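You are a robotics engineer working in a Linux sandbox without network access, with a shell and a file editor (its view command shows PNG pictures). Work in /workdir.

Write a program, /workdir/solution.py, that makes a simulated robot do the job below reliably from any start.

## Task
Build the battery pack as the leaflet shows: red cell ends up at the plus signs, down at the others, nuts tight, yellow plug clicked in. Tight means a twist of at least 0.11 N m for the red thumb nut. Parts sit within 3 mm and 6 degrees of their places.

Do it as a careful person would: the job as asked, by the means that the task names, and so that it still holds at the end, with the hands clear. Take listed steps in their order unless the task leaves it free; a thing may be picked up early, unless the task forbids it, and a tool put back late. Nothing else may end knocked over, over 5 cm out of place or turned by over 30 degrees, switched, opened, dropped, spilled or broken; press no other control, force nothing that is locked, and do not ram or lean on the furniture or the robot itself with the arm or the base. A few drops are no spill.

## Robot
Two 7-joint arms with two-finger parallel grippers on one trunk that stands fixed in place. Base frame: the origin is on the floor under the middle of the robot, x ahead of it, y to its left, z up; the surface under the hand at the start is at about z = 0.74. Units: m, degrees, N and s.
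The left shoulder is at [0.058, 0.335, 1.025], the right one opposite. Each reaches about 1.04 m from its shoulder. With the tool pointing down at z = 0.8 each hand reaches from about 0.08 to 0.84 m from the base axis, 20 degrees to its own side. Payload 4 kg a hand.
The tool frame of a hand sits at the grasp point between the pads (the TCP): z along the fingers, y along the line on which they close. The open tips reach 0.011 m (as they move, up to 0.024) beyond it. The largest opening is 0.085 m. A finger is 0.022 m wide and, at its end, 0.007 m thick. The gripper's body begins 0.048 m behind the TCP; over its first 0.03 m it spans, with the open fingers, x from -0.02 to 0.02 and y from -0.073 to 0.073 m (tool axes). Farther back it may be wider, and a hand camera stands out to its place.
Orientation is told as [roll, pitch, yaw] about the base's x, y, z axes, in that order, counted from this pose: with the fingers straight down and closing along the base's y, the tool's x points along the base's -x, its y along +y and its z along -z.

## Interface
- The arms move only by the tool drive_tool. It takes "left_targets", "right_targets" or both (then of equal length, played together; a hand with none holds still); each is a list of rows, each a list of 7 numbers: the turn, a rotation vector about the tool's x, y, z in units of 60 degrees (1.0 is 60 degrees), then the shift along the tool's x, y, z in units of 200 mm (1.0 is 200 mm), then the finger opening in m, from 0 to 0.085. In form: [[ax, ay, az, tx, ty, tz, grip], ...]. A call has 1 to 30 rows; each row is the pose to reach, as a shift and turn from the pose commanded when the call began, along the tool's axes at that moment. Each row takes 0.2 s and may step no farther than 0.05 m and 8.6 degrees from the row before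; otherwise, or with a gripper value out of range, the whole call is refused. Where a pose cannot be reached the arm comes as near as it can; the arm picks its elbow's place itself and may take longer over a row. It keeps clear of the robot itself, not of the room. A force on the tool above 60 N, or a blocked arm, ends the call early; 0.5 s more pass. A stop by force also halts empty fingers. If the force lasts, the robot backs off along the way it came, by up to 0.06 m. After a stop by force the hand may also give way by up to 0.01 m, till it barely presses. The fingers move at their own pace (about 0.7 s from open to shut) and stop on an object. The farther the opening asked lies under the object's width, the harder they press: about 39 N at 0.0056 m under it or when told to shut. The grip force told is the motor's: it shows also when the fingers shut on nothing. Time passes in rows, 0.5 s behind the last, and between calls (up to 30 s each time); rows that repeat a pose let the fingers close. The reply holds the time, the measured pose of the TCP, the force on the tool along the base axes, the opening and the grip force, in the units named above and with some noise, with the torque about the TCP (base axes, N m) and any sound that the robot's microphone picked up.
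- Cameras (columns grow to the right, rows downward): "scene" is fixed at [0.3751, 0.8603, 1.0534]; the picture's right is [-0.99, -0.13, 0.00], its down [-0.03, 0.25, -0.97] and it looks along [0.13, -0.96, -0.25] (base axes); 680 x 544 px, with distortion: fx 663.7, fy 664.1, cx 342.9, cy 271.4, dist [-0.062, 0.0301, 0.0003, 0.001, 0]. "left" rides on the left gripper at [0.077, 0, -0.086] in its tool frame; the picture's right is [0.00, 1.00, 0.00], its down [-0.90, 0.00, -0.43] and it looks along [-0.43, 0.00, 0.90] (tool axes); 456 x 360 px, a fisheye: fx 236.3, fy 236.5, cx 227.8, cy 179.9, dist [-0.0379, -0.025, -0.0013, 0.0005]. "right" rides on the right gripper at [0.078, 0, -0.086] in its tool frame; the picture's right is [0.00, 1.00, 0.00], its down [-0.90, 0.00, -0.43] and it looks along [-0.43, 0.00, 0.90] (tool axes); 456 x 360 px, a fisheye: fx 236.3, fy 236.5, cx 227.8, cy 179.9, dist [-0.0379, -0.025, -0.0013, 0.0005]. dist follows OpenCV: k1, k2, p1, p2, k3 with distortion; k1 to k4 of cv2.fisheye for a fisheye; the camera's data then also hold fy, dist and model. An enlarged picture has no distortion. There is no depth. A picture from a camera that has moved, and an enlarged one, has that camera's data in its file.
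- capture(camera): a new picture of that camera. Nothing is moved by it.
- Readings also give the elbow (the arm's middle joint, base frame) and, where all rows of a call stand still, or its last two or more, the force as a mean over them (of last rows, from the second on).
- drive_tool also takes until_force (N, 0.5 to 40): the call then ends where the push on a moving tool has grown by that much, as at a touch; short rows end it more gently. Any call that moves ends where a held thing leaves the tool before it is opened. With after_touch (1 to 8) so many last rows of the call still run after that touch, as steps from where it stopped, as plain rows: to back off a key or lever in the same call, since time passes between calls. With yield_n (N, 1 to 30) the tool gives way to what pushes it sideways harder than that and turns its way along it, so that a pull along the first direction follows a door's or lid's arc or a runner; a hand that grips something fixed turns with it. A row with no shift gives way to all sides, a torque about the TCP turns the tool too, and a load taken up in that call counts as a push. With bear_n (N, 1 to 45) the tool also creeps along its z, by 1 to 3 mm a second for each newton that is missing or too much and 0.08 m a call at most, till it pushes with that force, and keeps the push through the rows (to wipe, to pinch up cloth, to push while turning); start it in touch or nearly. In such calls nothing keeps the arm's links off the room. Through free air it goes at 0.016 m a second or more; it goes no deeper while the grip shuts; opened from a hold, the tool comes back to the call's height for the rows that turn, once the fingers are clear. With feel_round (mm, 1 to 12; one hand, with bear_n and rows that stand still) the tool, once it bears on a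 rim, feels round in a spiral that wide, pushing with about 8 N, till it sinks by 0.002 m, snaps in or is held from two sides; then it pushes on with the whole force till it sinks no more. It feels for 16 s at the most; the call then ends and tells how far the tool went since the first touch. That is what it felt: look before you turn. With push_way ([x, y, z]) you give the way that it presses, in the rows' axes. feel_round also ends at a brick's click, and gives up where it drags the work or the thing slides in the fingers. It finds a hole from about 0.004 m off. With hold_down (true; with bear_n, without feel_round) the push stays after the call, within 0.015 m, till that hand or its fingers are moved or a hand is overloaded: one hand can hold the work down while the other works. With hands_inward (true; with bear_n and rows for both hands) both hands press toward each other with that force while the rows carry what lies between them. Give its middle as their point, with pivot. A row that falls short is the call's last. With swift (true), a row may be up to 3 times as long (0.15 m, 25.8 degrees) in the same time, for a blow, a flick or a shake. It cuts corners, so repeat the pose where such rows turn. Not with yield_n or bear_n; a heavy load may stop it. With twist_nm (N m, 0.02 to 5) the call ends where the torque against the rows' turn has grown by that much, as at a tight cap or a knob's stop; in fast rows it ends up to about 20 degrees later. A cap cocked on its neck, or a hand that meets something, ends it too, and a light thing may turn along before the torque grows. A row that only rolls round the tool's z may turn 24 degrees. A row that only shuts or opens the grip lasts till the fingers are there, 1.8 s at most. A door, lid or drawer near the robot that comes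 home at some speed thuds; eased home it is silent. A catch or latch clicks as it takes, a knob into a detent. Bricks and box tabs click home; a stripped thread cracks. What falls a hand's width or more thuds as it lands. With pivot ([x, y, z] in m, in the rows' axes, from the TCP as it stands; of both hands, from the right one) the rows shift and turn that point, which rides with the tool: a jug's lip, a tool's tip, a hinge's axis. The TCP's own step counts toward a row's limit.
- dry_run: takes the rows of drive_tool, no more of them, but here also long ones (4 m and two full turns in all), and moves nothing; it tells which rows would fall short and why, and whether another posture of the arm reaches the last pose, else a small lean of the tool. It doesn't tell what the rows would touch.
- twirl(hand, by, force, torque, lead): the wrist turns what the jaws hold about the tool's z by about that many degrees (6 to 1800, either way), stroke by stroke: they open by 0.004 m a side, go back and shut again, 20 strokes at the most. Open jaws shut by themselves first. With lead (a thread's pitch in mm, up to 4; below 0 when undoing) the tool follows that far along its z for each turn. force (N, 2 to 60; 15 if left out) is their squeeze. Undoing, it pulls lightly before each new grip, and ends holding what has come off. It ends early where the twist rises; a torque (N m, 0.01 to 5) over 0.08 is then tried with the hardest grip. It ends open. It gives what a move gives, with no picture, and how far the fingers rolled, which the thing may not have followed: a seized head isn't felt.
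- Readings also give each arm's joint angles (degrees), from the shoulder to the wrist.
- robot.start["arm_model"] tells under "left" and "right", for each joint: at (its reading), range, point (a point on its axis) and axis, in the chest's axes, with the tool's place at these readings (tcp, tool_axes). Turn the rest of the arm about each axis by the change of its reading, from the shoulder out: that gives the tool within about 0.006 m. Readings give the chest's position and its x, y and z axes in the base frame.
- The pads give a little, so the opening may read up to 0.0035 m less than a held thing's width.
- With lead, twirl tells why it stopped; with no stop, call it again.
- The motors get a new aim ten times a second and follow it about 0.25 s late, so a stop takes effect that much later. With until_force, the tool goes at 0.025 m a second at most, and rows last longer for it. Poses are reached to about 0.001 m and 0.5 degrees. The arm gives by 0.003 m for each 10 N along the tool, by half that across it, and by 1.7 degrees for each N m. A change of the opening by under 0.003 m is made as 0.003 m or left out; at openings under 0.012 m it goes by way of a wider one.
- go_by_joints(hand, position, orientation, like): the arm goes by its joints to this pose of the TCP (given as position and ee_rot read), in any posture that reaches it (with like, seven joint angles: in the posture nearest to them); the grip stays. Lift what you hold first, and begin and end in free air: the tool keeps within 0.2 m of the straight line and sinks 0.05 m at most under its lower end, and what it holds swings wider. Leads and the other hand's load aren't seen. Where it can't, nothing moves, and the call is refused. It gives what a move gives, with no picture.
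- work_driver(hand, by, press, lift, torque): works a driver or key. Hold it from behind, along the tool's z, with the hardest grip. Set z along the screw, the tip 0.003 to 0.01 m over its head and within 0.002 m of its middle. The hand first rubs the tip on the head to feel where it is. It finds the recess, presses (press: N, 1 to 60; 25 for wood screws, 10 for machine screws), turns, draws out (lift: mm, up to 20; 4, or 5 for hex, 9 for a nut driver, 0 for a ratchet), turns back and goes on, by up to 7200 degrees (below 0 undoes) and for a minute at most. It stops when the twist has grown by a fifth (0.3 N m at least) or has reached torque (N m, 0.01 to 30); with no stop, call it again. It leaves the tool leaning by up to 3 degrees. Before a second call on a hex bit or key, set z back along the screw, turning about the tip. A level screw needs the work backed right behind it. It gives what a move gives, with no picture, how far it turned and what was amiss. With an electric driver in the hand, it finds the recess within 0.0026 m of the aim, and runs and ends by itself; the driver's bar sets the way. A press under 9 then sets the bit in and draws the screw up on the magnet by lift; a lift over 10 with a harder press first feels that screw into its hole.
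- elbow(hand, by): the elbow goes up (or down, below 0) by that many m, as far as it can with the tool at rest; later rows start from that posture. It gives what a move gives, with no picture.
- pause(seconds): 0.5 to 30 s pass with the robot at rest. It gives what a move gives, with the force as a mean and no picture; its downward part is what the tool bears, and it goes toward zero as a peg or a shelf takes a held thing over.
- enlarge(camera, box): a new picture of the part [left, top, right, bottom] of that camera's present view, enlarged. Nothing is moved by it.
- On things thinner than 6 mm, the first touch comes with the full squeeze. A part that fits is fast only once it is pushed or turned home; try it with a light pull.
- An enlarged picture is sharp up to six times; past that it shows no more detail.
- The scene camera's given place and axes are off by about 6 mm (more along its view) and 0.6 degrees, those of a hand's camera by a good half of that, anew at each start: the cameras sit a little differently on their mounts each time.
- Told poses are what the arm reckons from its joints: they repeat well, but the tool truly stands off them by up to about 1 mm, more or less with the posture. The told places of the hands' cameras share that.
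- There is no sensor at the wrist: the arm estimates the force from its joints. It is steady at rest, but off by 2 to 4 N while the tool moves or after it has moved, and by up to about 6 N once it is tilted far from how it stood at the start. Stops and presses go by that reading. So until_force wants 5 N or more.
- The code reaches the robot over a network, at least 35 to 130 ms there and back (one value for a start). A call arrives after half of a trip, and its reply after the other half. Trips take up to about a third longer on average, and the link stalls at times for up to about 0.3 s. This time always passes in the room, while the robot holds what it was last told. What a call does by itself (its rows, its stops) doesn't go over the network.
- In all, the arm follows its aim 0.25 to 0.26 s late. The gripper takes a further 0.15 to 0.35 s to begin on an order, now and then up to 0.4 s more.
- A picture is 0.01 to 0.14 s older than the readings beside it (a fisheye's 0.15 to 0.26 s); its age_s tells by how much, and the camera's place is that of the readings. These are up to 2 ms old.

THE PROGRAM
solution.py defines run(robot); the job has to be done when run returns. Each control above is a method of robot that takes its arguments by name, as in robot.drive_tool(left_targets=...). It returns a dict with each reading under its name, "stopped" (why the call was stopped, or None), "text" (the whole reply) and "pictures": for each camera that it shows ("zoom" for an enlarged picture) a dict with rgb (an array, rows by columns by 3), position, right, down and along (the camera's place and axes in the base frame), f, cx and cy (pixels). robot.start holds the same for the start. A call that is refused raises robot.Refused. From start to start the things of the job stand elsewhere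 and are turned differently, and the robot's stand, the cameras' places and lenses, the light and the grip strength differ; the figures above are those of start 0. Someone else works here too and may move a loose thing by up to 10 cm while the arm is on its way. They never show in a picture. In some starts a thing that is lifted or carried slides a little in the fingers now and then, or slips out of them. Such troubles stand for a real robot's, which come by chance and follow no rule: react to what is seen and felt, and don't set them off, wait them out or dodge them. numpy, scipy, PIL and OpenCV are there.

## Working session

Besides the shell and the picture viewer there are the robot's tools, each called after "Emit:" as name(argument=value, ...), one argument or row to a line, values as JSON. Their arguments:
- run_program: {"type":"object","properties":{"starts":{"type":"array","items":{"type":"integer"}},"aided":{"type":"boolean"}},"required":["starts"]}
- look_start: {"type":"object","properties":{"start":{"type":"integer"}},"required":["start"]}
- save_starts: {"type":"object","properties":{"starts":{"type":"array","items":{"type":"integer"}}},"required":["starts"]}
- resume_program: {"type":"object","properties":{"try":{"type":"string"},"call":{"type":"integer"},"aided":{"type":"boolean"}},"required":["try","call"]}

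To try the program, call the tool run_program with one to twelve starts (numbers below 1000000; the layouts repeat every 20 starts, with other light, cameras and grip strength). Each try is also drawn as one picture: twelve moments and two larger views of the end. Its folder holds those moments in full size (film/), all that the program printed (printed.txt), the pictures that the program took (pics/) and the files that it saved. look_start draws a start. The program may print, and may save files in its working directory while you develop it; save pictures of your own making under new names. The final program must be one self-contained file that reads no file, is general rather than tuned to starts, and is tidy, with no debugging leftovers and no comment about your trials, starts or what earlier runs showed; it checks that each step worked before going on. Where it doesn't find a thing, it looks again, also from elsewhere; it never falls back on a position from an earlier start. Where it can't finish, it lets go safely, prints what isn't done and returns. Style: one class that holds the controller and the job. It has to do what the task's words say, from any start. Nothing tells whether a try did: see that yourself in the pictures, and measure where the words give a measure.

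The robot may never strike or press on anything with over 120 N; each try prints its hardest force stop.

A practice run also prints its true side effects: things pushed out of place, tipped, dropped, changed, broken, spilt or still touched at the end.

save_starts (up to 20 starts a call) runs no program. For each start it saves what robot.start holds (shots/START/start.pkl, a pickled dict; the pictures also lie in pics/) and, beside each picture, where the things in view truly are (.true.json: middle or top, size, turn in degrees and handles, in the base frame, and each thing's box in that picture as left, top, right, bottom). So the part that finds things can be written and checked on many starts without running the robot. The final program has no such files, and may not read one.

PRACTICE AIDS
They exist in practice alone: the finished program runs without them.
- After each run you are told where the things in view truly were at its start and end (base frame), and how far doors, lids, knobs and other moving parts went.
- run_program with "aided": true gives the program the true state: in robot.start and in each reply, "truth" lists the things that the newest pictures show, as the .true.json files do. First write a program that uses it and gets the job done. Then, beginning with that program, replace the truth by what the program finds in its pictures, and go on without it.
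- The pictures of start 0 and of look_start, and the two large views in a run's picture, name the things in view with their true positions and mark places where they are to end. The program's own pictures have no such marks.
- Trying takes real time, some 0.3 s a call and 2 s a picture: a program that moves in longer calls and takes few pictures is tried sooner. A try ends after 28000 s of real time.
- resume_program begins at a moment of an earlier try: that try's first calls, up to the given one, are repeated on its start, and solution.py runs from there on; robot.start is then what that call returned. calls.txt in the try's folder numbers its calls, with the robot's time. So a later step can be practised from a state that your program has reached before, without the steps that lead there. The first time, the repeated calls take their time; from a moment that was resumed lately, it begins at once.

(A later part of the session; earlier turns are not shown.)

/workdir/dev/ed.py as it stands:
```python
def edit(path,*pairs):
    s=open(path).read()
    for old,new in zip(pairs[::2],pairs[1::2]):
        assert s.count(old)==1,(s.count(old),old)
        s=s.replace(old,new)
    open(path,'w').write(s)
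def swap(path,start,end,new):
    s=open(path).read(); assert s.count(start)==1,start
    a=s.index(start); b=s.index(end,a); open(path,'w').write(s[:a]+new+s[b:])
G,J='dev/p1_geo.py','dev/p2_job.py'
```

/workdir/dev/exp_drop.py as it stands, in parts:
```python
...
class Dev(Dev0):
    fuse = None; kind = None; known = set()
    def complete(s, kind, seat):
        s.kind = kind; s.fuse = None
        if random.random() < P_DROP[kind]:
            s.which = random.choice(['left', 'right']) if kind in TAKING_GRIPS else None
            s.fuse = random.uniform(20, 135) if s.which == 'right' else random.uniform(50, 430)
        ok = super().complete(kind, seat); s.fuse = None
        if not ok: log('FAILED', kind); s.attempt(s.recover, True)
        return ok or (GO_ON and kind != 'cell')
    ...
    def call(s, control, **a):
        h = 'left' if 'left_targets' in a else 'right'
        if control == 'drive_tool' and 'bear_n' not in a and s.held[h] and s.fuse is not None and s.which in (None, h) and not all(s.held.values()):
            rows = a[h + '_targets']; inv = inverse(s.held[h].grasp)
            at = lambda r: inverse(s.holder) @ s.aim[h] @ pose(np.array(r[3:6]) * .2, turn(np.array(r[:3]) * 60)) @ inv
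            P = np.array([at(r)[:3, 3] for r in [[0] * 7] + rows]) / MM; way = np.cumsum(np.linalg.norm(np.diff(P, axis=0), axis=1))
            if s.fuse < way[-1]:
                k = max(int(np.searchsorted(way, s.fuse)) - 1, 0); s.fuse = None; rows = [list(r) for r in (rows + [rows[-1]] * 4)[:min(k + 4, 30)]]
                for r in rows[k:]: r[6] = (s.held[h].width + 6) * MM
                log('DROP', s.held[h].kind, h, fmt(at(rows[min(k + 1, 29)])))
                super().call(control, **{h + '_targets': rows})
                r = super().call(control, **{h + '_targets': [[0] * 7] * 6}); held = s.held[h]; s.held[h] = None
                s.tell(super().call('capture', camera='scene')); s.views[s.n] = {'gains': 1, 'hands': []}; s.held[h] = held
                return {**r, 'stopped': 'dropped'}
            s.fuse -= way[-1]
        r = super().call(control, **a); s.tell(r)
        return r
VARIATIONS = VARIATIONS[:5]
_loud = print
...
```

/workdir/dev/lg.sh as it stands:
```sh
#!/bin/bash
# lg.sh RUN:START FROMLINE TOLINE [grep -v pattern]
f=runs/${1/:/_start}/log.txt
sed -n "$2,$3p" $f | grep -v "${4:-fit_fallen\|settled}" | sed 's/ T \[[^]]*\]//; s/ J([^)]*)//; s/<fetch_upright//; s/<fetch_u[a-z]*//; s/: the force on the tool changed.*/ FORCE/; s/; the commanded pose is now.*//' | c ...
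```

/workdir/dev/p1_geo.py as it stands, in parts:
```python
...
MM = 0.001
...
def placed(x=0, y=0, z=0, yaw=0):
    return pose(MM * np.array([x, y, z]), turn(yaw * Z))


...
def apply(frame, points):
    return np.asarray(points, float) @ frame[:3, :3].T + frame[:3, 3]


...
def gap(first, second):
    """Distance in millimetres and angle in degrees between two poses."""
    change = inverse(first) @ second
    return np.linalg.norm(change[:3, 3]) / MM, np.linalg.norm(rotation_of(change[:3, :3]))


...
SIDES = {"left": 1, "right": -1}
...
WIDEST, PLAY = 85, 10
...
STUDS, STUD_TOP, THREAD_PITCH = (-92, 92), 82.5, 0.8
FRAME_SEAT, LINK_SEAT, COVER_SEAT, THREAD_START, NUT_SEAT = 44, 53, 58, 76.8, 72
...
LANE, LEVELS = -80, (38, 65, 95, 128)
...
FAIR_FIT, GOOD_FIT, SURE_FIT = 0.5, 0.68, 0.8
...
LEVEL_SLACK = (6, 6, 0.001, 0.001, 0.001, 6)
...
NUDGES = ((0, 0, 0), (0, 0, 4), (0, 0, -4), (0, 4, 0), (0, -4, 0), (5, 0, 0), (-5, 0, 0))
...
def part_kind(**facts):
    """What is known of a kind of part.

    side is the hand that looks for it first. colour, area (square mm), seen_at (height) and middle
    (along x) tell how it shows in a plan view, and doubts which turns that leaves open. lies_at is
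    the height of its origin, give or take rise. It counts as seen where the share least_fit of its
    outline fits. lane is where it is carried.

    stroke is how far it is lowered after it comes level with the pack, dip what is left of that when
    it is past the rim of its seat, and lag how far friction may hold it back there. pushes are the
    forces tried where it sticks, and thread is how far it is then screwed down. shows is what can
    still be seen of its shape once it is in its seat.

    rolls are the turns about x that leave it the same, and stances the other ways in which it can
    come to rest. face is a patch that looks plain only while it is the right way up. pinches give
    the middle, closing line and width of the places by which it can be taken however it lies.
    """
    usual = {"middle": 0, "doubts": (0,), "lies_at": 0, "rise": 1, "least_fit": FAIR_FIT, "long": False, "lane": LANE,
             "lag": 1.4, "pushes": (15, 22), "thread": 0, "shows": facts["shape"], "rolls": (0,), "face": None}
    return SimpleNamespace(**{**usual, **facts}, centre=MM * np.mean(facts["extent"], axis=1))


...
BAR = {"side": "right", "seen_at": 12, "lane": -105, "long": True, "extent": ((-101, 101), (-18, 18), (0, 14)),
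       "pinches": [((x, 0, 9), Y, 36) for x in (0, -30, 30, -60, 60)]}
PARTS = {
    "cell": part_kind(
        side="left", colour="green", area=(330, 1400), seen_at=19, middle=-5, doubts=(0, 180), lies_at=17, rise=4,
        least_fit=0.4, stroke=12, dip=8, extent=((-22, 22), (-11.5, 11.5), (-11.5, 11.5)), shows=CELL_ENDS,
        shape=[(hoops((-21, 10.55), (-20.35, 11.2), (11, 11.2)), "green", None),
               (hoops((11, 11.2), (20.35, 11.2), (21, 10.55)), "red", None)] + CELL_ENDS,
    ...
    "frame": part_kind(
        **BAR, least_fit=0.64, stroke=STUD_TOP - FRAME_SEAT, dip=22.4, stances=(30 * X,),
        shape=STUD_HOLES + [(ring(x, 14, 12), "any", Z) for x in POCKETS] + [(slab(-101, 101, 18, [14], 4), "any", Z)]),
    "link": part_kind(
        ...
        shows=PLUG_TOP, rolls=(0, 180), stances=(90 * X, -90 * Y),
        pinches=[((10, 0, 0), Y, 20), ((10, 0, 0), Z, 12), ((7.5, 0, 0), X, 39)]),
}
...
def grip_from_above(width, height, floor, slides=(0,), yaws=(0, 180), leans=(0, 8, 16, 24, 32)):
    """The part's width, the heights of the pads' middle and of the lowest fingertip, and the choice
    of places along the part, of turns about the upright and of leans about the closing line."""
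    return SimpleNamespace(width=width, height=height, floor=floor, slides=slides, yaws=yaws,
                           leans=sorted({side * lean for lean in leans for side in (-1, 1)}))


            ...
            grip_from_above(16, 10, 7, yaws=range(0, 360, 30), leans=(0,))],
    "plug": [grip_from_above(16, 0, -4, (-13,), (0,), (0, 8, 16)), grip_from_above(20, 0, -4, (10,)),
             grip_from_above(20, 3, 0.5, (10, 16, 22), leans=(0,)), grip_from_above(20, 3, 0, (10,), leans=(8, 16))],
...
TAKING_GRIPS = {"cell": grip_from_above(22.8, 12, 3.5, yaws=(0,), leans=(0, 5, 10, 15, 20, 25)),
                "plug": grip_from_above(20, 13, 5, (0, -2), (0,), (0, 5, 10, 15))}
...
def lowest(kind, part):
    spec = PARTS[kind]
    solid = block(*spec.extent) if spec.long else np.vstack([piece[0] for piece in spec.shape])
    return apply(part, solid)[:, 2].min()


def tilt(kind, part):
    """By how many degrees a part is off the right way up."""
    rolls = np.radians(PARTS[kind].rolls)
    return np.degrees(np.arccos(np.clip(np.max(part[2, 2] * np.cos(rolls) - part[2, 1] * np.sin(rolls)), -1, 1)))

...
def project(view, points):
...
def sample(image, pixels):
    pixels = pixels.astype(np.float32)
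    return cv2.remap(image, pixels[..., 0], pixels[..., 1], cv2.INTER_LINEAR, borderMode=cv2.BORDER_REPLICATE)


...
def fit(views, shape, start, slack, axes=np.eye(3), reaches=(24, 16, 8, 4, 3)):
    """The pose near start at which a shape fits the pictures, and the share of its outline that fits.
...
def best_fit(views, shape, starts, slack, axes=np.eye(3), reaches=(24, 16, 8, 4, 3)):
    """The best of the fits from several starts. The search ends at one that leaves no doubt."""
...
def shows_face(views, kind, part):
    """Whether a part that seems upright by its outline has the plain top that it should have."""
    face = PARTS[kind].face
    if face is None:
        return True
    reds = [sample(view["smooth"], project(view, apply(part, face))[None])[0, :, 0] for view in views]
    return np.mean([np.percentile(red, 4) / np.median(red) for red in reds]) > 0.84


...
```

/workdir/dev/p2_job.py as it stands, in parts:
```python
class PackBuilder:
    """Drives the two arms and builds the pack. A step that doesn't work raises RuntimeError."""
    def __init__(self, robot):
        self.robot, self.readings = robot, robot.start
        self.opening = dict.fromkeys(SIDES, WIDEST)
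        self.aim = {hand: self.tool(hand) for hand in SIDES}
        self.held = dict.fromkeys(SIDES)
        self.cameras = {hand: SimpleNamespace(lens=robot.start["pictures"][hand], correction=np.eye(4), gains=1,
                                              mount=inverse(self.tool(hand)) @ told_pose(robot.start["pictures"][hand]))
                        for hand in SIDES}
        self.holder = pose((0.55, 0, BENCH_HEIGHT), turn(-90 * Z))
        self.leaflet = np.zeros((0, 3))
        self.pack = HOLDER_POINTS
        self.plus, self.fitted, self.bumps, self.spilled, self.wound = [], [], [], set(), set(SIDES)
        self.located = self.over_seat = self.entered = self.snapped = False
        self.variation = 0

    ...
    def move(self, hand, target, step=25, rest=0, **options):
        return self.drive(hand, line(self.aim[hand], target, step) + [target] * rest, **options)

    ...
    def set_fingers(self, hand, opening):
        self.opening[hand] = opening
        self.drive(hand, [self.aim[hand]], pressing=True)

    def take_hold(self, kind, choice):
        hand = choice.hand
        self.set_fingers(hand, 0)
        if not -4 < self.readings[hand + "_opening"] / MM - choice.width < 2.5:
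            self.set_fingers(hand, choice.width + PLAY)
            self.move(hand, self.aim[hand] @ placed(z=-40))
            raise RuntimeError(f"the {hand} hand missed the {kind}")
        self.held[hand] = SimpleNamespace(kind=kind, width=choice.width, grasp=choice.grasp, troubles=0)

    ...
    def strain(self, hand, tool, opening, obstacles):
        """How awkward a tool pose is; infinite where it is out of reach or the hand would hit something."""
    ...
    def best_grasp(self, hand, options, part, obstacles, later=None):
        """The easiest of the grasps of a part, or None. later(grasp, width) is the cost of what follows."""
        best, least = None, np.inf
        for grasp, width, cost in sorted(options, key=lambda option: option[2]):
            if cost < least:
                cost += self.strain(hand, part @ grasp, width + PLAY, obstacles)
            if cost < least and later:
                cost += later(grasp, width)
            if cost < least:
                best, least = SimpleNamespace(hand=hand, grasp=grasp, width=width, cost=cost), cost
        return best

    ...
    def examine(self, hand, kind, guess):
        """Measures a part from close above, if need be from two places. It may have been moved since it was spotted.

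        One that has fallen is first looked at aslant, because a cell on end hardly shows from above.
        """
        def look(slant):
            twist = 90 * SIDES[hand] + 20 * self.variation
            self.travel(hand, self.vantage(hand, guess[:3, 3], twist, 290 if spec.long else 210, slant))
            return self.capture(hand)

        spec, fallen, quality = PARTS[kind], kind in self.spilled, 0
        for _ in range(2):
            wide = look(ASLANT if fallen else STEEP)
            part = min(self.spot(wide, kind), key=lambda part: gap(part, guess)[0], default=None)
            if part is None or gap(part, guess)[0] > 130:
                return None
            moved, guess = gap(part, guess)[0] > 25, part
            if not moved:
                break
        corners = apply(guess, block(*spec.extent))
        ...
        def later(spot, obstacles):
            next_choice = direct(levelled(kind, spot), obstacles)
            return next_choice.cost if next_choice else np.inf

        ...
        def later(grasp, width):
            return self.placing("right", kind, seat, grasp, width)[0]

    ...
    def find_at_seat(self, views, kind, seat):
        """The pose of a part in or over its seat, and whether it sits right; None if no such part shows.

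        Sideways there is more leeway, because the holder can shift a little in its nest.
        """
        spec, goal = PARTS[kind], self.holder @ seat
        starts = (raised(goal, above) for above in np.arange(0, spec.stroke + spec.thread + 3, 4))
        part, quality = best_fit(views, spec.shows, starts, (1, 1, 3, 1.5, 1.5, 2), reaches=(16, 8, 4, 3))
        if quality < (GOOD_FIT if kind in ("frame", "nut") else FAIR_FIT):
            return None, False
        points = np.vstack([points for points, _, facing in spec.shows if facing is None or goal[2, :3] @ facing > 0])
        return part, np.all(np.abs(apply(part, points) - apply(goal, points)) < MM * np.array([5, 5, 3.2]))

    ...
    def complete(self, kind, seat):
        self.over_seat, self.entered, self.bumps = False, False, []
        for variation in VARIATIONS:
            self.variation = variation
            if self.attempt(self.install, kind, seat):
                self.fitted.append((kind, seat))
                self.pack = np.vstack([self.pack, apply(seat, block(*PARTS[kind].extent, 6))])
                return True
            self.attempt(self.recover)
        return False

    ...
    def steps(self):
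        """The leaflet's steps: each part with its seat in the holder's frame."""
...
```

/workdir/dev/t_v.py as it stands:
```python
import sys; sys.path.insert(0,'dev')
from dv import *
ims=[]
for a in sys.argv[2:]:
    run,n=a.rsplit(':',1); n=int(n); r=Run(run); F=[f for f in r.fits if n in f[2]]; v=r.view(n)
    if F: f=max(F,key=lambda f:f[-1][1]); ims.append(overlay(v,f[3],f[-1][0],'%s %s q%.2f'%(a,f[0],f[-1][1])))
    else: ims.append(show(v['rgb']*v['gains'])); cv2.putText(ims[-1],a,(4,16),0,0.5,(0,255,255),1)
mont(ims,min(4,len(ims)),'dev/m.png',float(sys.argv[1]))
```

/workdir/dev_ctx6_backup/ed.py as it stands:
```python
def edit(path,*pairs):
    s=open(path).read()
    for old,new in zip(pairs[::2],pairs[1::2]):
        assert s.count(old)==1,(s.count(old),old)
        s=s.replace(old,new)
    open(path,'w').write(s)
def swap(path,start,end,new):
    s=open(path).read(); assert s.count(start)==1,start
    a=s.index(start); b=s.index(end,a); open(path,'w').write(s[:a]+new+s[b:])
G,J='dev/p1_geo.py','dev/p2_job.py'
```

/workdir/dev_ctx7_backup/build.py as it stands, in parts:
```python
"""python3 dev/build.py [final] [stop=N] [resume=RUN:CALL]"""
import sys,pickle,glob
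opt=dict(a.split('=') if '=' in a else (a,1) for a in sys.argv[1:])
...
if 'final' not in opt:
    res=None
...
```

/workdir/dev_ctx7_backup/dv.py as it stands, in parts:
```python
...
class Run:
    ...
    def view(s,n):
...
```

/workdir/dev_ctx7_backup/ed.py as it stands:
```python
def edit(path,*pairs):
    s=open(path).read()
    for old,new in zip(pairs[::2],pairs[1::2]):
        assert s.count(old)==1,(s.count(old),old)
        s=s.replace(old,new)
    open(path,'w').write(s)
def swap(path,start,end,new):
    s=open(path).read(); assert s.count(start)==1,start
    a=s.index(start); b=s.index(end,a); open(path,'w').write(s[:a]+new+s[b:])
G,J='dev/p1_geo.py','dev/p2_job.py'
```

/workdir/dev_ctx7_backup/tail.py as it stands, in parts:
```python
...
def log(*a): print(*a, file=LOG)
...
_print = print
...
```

View /workdir/dev/m.png

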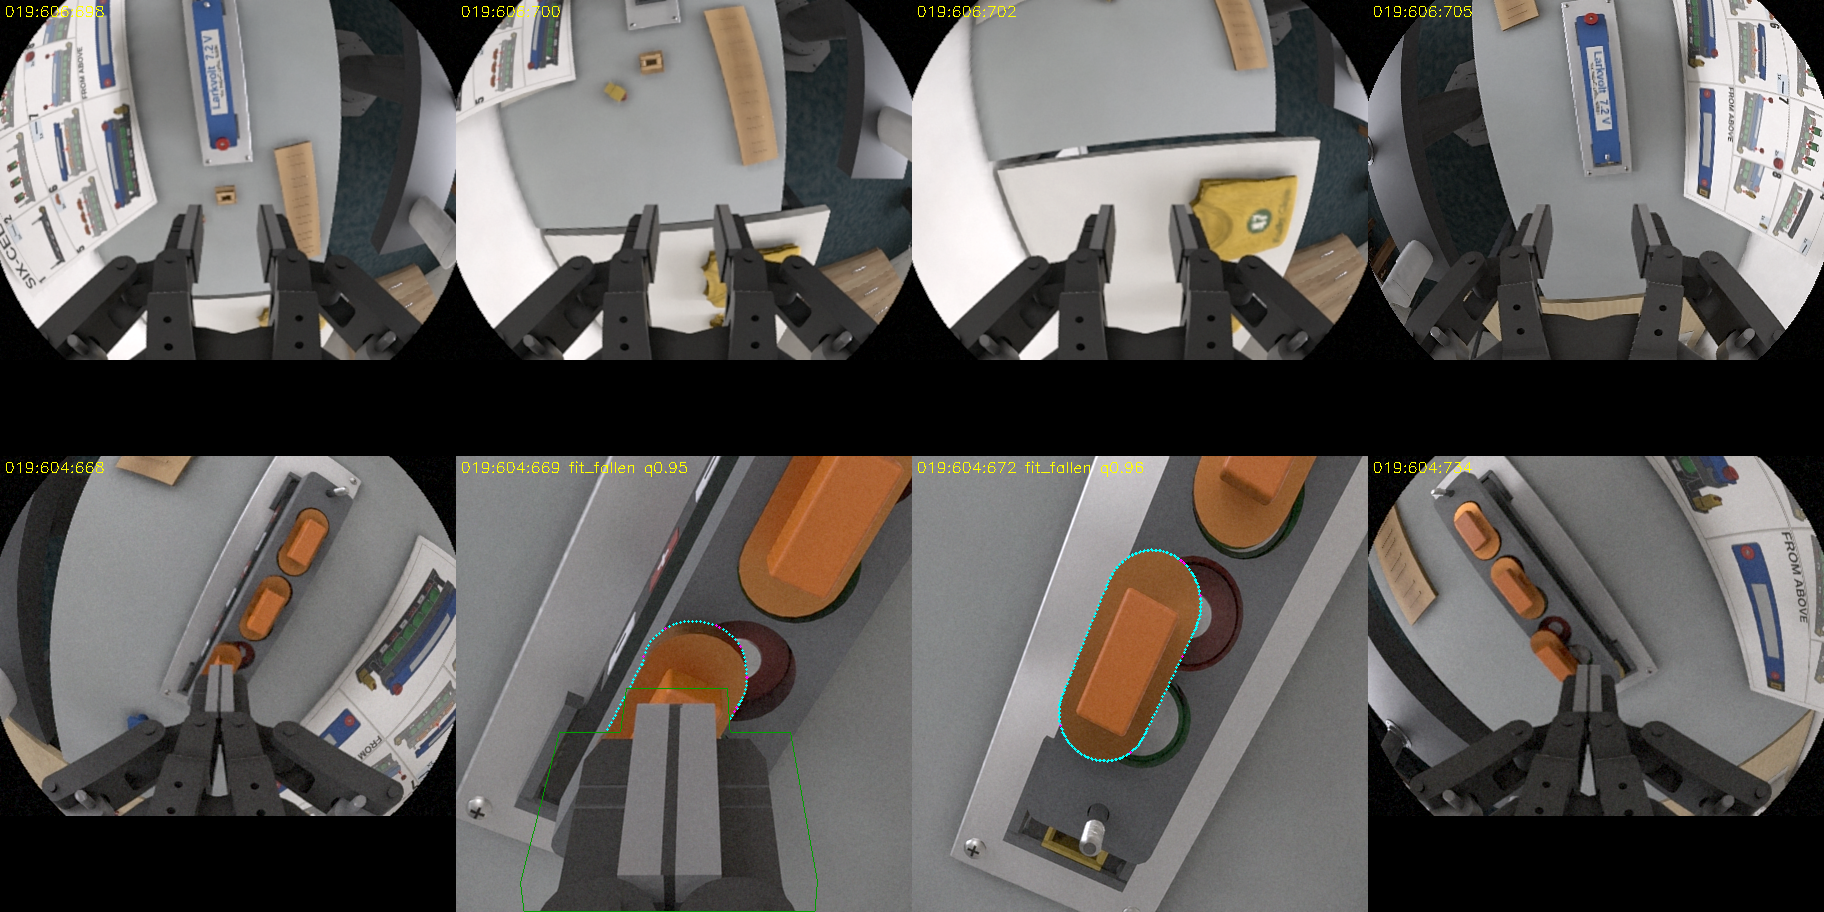

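```bash
cd /workdir && export OMP_NUM_THREADS=1; cp -r dev dev_ctx8_backup; python3 - <<'E'
import sys; sys.path.insert(0,'dev')
from ed import *
edit(G,
'''    (along x) tell how it shows in a plan view, and doubts which turns that leaves open. lies_at is
    the height of its origin, give or take rise. It counts as seen where the share least_fit of its
    outline fits. lane is where it is carried.
''','''    (along x) tell how it shows in a plan view, and doubts which turns that leaves open. repeats are
    the shifts along x after which most of its outline still fits. lies_at is the height of its origin,
    give or take rise. It counts as seen where the share least_fit of its outline fits. lane is where
    it is carried.
''',
'''    usual = {"middle": 0, "doubts": (0,), "lies_at": 0, "rise": 1, "least_fit": FAIR_FIT, "long": False, "lane": LANE,
             "lag": 1.4, "pushes": (15, 22), "thread": 0, "shows": facts["shape"], "rolls": (0,), "face": None}
''','''    usual = {"middle": 0, "doubts": (0,), "repeats": (), "lies_at": 0, "rise": 1, "least_fit": FAIR_FIT, "long": False,
             "lane": LANE, "lag": 1.4, "pushes": (15, 22), "thread": 0, "shows": facts["shape"], "rolls": (0,),
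             "face": None}
''',
'''        **BAR, least_fit=0.64, stroke=STUD_TOP - FRAME_SEAT, dip=22.4, stances=(30 * X,),
''','''        **BAR, repeats=(26, 52, -26, -52), least_fit=0.64, stroke=STUD_TOP - FRAME_SEAT, dip=22.4, stances=(30 * X,),
''',
'''grip_from_above(16, 0, -4, (-13,), (0,), (0, 8, 16))''','''grip_from_above(16, 0, -4, (-14.5,), (0,), (0, 8, 16))''',
'''((7.5, 0, 0), X, 39)]''','''((5, 0, 0), X, 35)]''',
'''    reds = [sample(view["smooth"], project(view, apply(part, face))[None])[0, :, 0] for view in views]
''','''    reds = [sample(view["smooth"], project(view, apply(part, face))[None])[0, :, 0] for view in views]
''')
edit(J,
'''        spec = PARTS[kind]
        starts = (guess @ placed(spec.middle, yaw=doubt) @ placed(x - spec.middle, y, 0, yaw)
                  for (x, y, yaw), doubt in product(NUDGES, doubts))
        return best_fit(views, spec.shape, starts, LEVEL_SLACK if level else (6, 6, spec.rise, 3, 3, 3))
''','''        spec = PARTS[kind]
        slack = LEVEL_SLACK if level else (6, 6, spec.rise, 3, 3, 3)
        starts = (guess @ placed(spec.middle, yaw=doubt) @ placed(x - spec.middle, y, 0, yaw)
                  for (x, y, yaw), doubt in product(NUDGES, doubts))
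        best = best_fit(views, spec.shape, starts, slack)
        for shift in spec.repeats:
            best = max(best, fit(views, spec.shape, best[0] @ placed(shift), slack), key=lambda result: result[1])
        return best
''',
'''        One that has fallen is first looked at aslant, because a cell on end hardly shows from above.
''','''        A small one that has fallen is first looked at aslant, because a cell on end hardly shows from above.
''',
'''        spec, fallen, quality = PARTS[kind], kind in self.spilled, 0
''','''        spec, quality = PARTS[kind], 0
        fallen = kind in self.spilled and not spec.long
        self.opening[hand] = WIDEST
''',
'''        if quality < (GOOD_FIT if kind in ("frame", "nut") else FAIR_FIT):
''','''        if quality < (GOOD_FIT if kind in ("frame", "nut") else FAIR_FIT) or part[2, 3] < goal[2, 3] - 4 * MM:
''',
'''            self.set_fingers(hand, choice.width + PLAY)
            self.move(hand, self.aim[hand] @ placed(z=-40))
''','''            self.misses.append(choice.grasp)
            self.set_fingers(hand, choice.width + PLAY)
            self.move(hand, self.aim[hand] @ placed(z=-40))
''',
'''        """The easiest of the grasps of a part, or None. later(grasp, width) is the cost of what follows."""
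''','''        """The easiest of the grasps of a part, or None. later(grasp, width) is the cost of what follows.

        A grasp that has missed is less welcome.
        """
''',
'''                cost += self.strain(hand, part @ grasp, width + PLAY, obstacles)
            if cost < least and later:
''','''                cost += self.strain(hand, part @ grasp, width + PLAY, obstacles)
                cost += 40 * sum(max(gap(grasp, miss)) < 5 for miss in self.misses)
            if cost < least and later:
''',
'''        self.plus, self.fitted, self.bumps, self.spilled, self.wound = [], [], [], set(), set(SIDES)
''','''        self.plus, self.fitted, self.bumps, self.misses = [], [], [], []
        self.spilled, self.wound = set(), set(SIDES)
''',
'''        self.over_seat, self.entered, self.bumps = False, False, []
''','''        self.over_seat, self.entered, self.bumps, self.misses = False, False, [], []
''')
E
cat dev/dv.py | head -60
```

```text
import sys,glob,pickle,cv2,numpy as np
sys.path.insert(0,'dev')
from mont import mont
exec(open('dev/p1_geo.py').read()+open('dev/p2_job.py').read())
np.set_printoptions(precision=2,suppress=True,linewidth=200)
def fmt(T): return '[%s | %s]' % (' '.join('%.2f' % v for v in T[:3, 3] / MM), ' '.join('%.1f' % v for v in rotation_of(T[:3, :3])))
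class Run:
    def __init__(s,r):
        s.dir=glob.glob('runs/'+r.replace(':','_start')+('' if ':' in r else '*'))[0]; s.views,s.fits,s.states=pickle.load(open(s.dir+'/dev.pkl','rb'))
    def view(s,n):
        v=dict(s.views[n]); f=sorted(glob.glob(s.dir+'/pics/*.png'),key=lambda x:int(x.split('/')[-1].split('_')[0]))[-len(s.views):][list(s.views).index(n):]
        v['rgb']=cv2.imread(f[0])[:,:,::-1].copy(); v['smooth']=cv2.GaussianBlur((v['rgb']*v['gains']).astype('float32'),(0,0),0.7)
        v['fingers']=finger_mask(v,v['hands'] if 'hands' in v else s.old_hands(n)); return v
    def old_hands(s,n):
        import re
        H={}
        for l in open(s.dir+'/log.txt'):
            m=re.match(r'(\d+) t\d+ \S+ (\w) \d+ \[(.*?)\] \[(.*?)\] F .* o([\d.]+) j4',l)
            if m and int(m[1])<=n: H[m[2]]=(pose(np.array(m[3].split(),float)*MM,Rotation.from_euler('xyz',eval(m[4]),degrees=True).as_matrix()@DOWN),float(m[5]))
        return list(H.values())
    def builder(s,n):
        b=PackBuilder.__new__(PackBuilder); v=s.views[n]; b.holder,b.leaflet,b.pack=v['holder'],v['leaflet'],v['pack']; return b
def show(rgb): return np.ascontiguousarray((255*np.clip(rgb/255.,0,1)**0.75).astype('uint8')[:,:,::-1])
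def overlay(v,shape,T,text=''):
    im=show(v['rgb']*v['gains'])
    for P,N,c in outline(v,shape,T):
        px=project(v,apply(T,P)); e,ok=find_edges(v,px,N,c,3); good=ok&(np.abs(((px-e)*N).sum(1))<1.3)
        for q,g in zip(px,good): cv2.circle(im,tuple(np.round(q).astype(int)),1,(255,255,0) if g else (255,0,255),-1)
    cv2.drawContours(im,cv2.findContours(v['fingers'],cv2.RETR_LIST,cv2.CHAIN_APPROX_SIMPLE)[0],-1,(0,160,0),1)
    cv2.putText(im,text,(4,16),0,0.5,(0,255,255),1); return im
if __name__=='__main__':
    r=Run(sys.argv[1]); ims=[]
    for n in map(int,sys.argv[2:]):
        F=[f for f in r.fits if n in f[2]]; v=r.view(n)
        if F:
            f=max(F,key=lambda f:f[-1][1]); ims.append(overlay(v,f[3],f[-1][0],'%d %s %s q%.2f'%(n,f[0],f[1],f[-1][1])))
        else:
            ims.append(show(v['rgb']*v['gains'])); cv2.putText(ims[-1],str(n),(4,16),0,0.5,(0,255,255),1)
    mont(ims,min(4,len(ims)),'dev/m.png',0.9)
```

```bash
cd /workdir && export OMP_NUM_THREADS=1; dev/lg.sh 019:615 1280 1430 | grep -A2 "^[0-9]* t[0-9]* close_on.* 5 " | cut -c1-130; python3 dev/t_v.py 0.8 019:615:725 $(grep "fit pick plug" runs/019_start615/log.txt | tail -3 | sed 's/.*plug \[\([0-9]*\)\].*/019:615:\1/'); dev/lg.sh 019:604 1780 1826 | grep "PICK \|take_hold\|TRUE"| cut -c1-140
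```

```text
728 t1527 close_on<pick<relay<fetch l 5 [427.9   9.5 764.6] [0.2, 55.0, -131.7] F [0.7, -2.4, 5.1] o49.7 
729 t1529 set_fingers<take_hold<close_on<pic l 1 [428.6  10.3 765.5] [0.2, 55.1, -131.7] F [2.0, -2.5, 5.4] o33.3 
   TRUE yellow arming plug [-70. -59.   9.] yaw 130 tilt 91 [0.74, 0.761]
--
793 t1702 close_on<pick<relay<fetch r 5 [428.8  31.9 764.3] [-0.2, 55.0, -161.7] F [2.8, 1.9, 0.0] o49.7 
794 t1703 set_fingers<take_hold<close_on<pic r 1 [429.   33.1 765.3] [-0.4, 55.3, -161.9] F [3.6, 1.5, 1.1] o33.3 
   TRUE yellow arming plug [-84. -53.   9.] yaw 101 tilt 91 [0.74, 0.761]
   TRUE yellow arming plug [ -2. -45.  10.] yaw 90 tilt 89 [0.74, 0.76]
PICK plug [406.08 -22.52 749.82 | -21.4 -20.6 80.1] left cost 28.9 [7.89 4.33 20.68 | -9.1 10.9 90.3]
1038 t2170 set_fingers<take_hold<close_on<pic l 1 [391.7 -14.3 770.6] [0.2, 40.1, 172.6] F [-3.0, 4.0, 7.8] o32.4 
   TRUE yellow arming plug [ -4. -46.  11.] yaw 79 tilt 94 [0.74, 0.762]
1039 t2172 set_fingers<take_hold<close_on<pic l 1 [391.8 -13.8 770.6] [0.1, 40.0, 172.7] F [1.1, 4.8, 1.3] o48.8 
1040 t2173 take_hold<close_on<pick<relay<fetc l 2 [368.  -10.  798.7] [0.2, 40.0, 172.7] F [3.7, 2.3, 3.2] o48.8 
```

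View /workdir/dev/m.png

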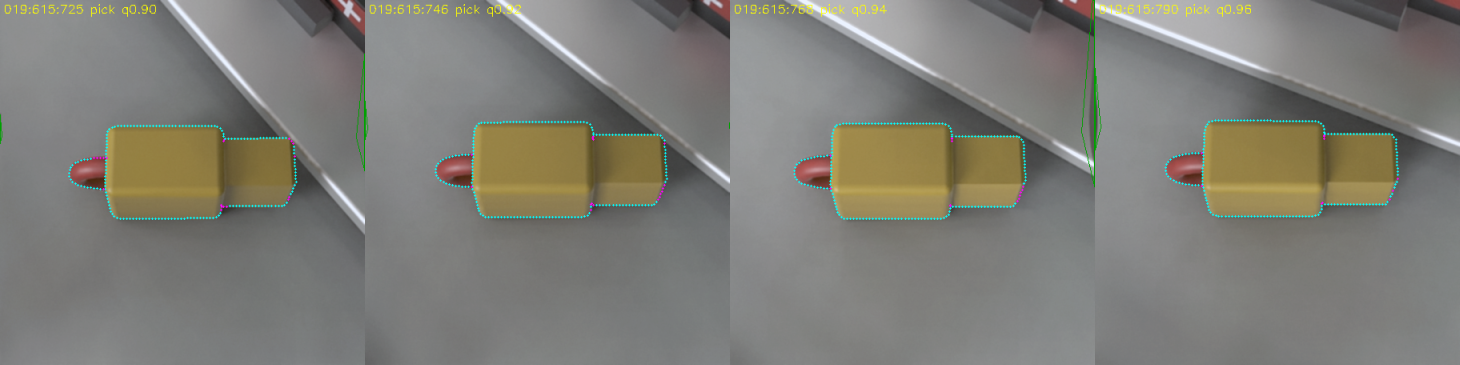

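```bash
cd /workdir && export OMP_NUM_THREADS=1; python3 - <<'E'
import sys; sys.path.insert(0,'dev')
from ed import *
edit(G,'((5, 0, 0), X, 35)]','((6.5, 0, 0), X, 35.5)]')
s=open('dev/exp_drop.py').read()
s=s.replace('''        s.kind = kind; s.fuse = None
        if random.random() < P_DROP[kind]:
            s.which = random.choice(['left', 'right']) if kind in TAKING_GRIPS else None
            s.fuse = random.uniform(20, 135) if s.which == 'right' else random.uniform(50, 430)
        ok =''','''        s.kind = kind; s.left_drops = P_DROP[kind]; s.arm()
        ok =''').replace('''    def complete(s''','''    def arm(s, longest=430):
        s.fuse = None
        if random.random() < s.left_drops:
            s.which = random.choice(['left', 'right']) if s.kind in TAKING_GRIPS else None
            s.fuse = random.uniform(20, 135) if s.which == 'right' else random.uniform(30, longest if s.which is None or longest > 400 else 80)
        s.left_drops -= 1
    def complete(s''').replace("return {**r, 'stopped': 'dropped'}","s.arm(190); return {**r, 'stopped': 'dropped'}")
s=s.replace("if not ok: log('FAILED', kind);","if not ok: log('FAILED', kind); _print('FAILED', kind);")
open('dev/exp_drop.py','w').write(s)
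open('dev/exp_many.py','w').write(s.replace("VARIATIONS = VARIATIONS[:5]","VARIATIONS = VARIATIONS[:8]")+'''
P_DROP = {'frame': 3, 'cover': 2, 'plug': 4}
Dev.steps = lambda s: [x for x in PackBuilder.steps(s) if x[0] in P_DROP]
''')
E
python3 dev/fake.py 3 0.02 2>&1 | tail -5; python3 dev/build.py exp=many
```

```text
Trouble: the cover is no longer where it was.
Trouble: the cover doesn't find its way into its seat.
   put nut l w 16 tilt 0 gap 0.0 [  0. -75.];Trouble: the left hand met something on its way to the plug.
   put plug l w 20 tilt 0 gap 0.0 [  0. -75.];The pack is built.
seed 2 calls 627 rows 4402 x 0.701 cpu 31
```

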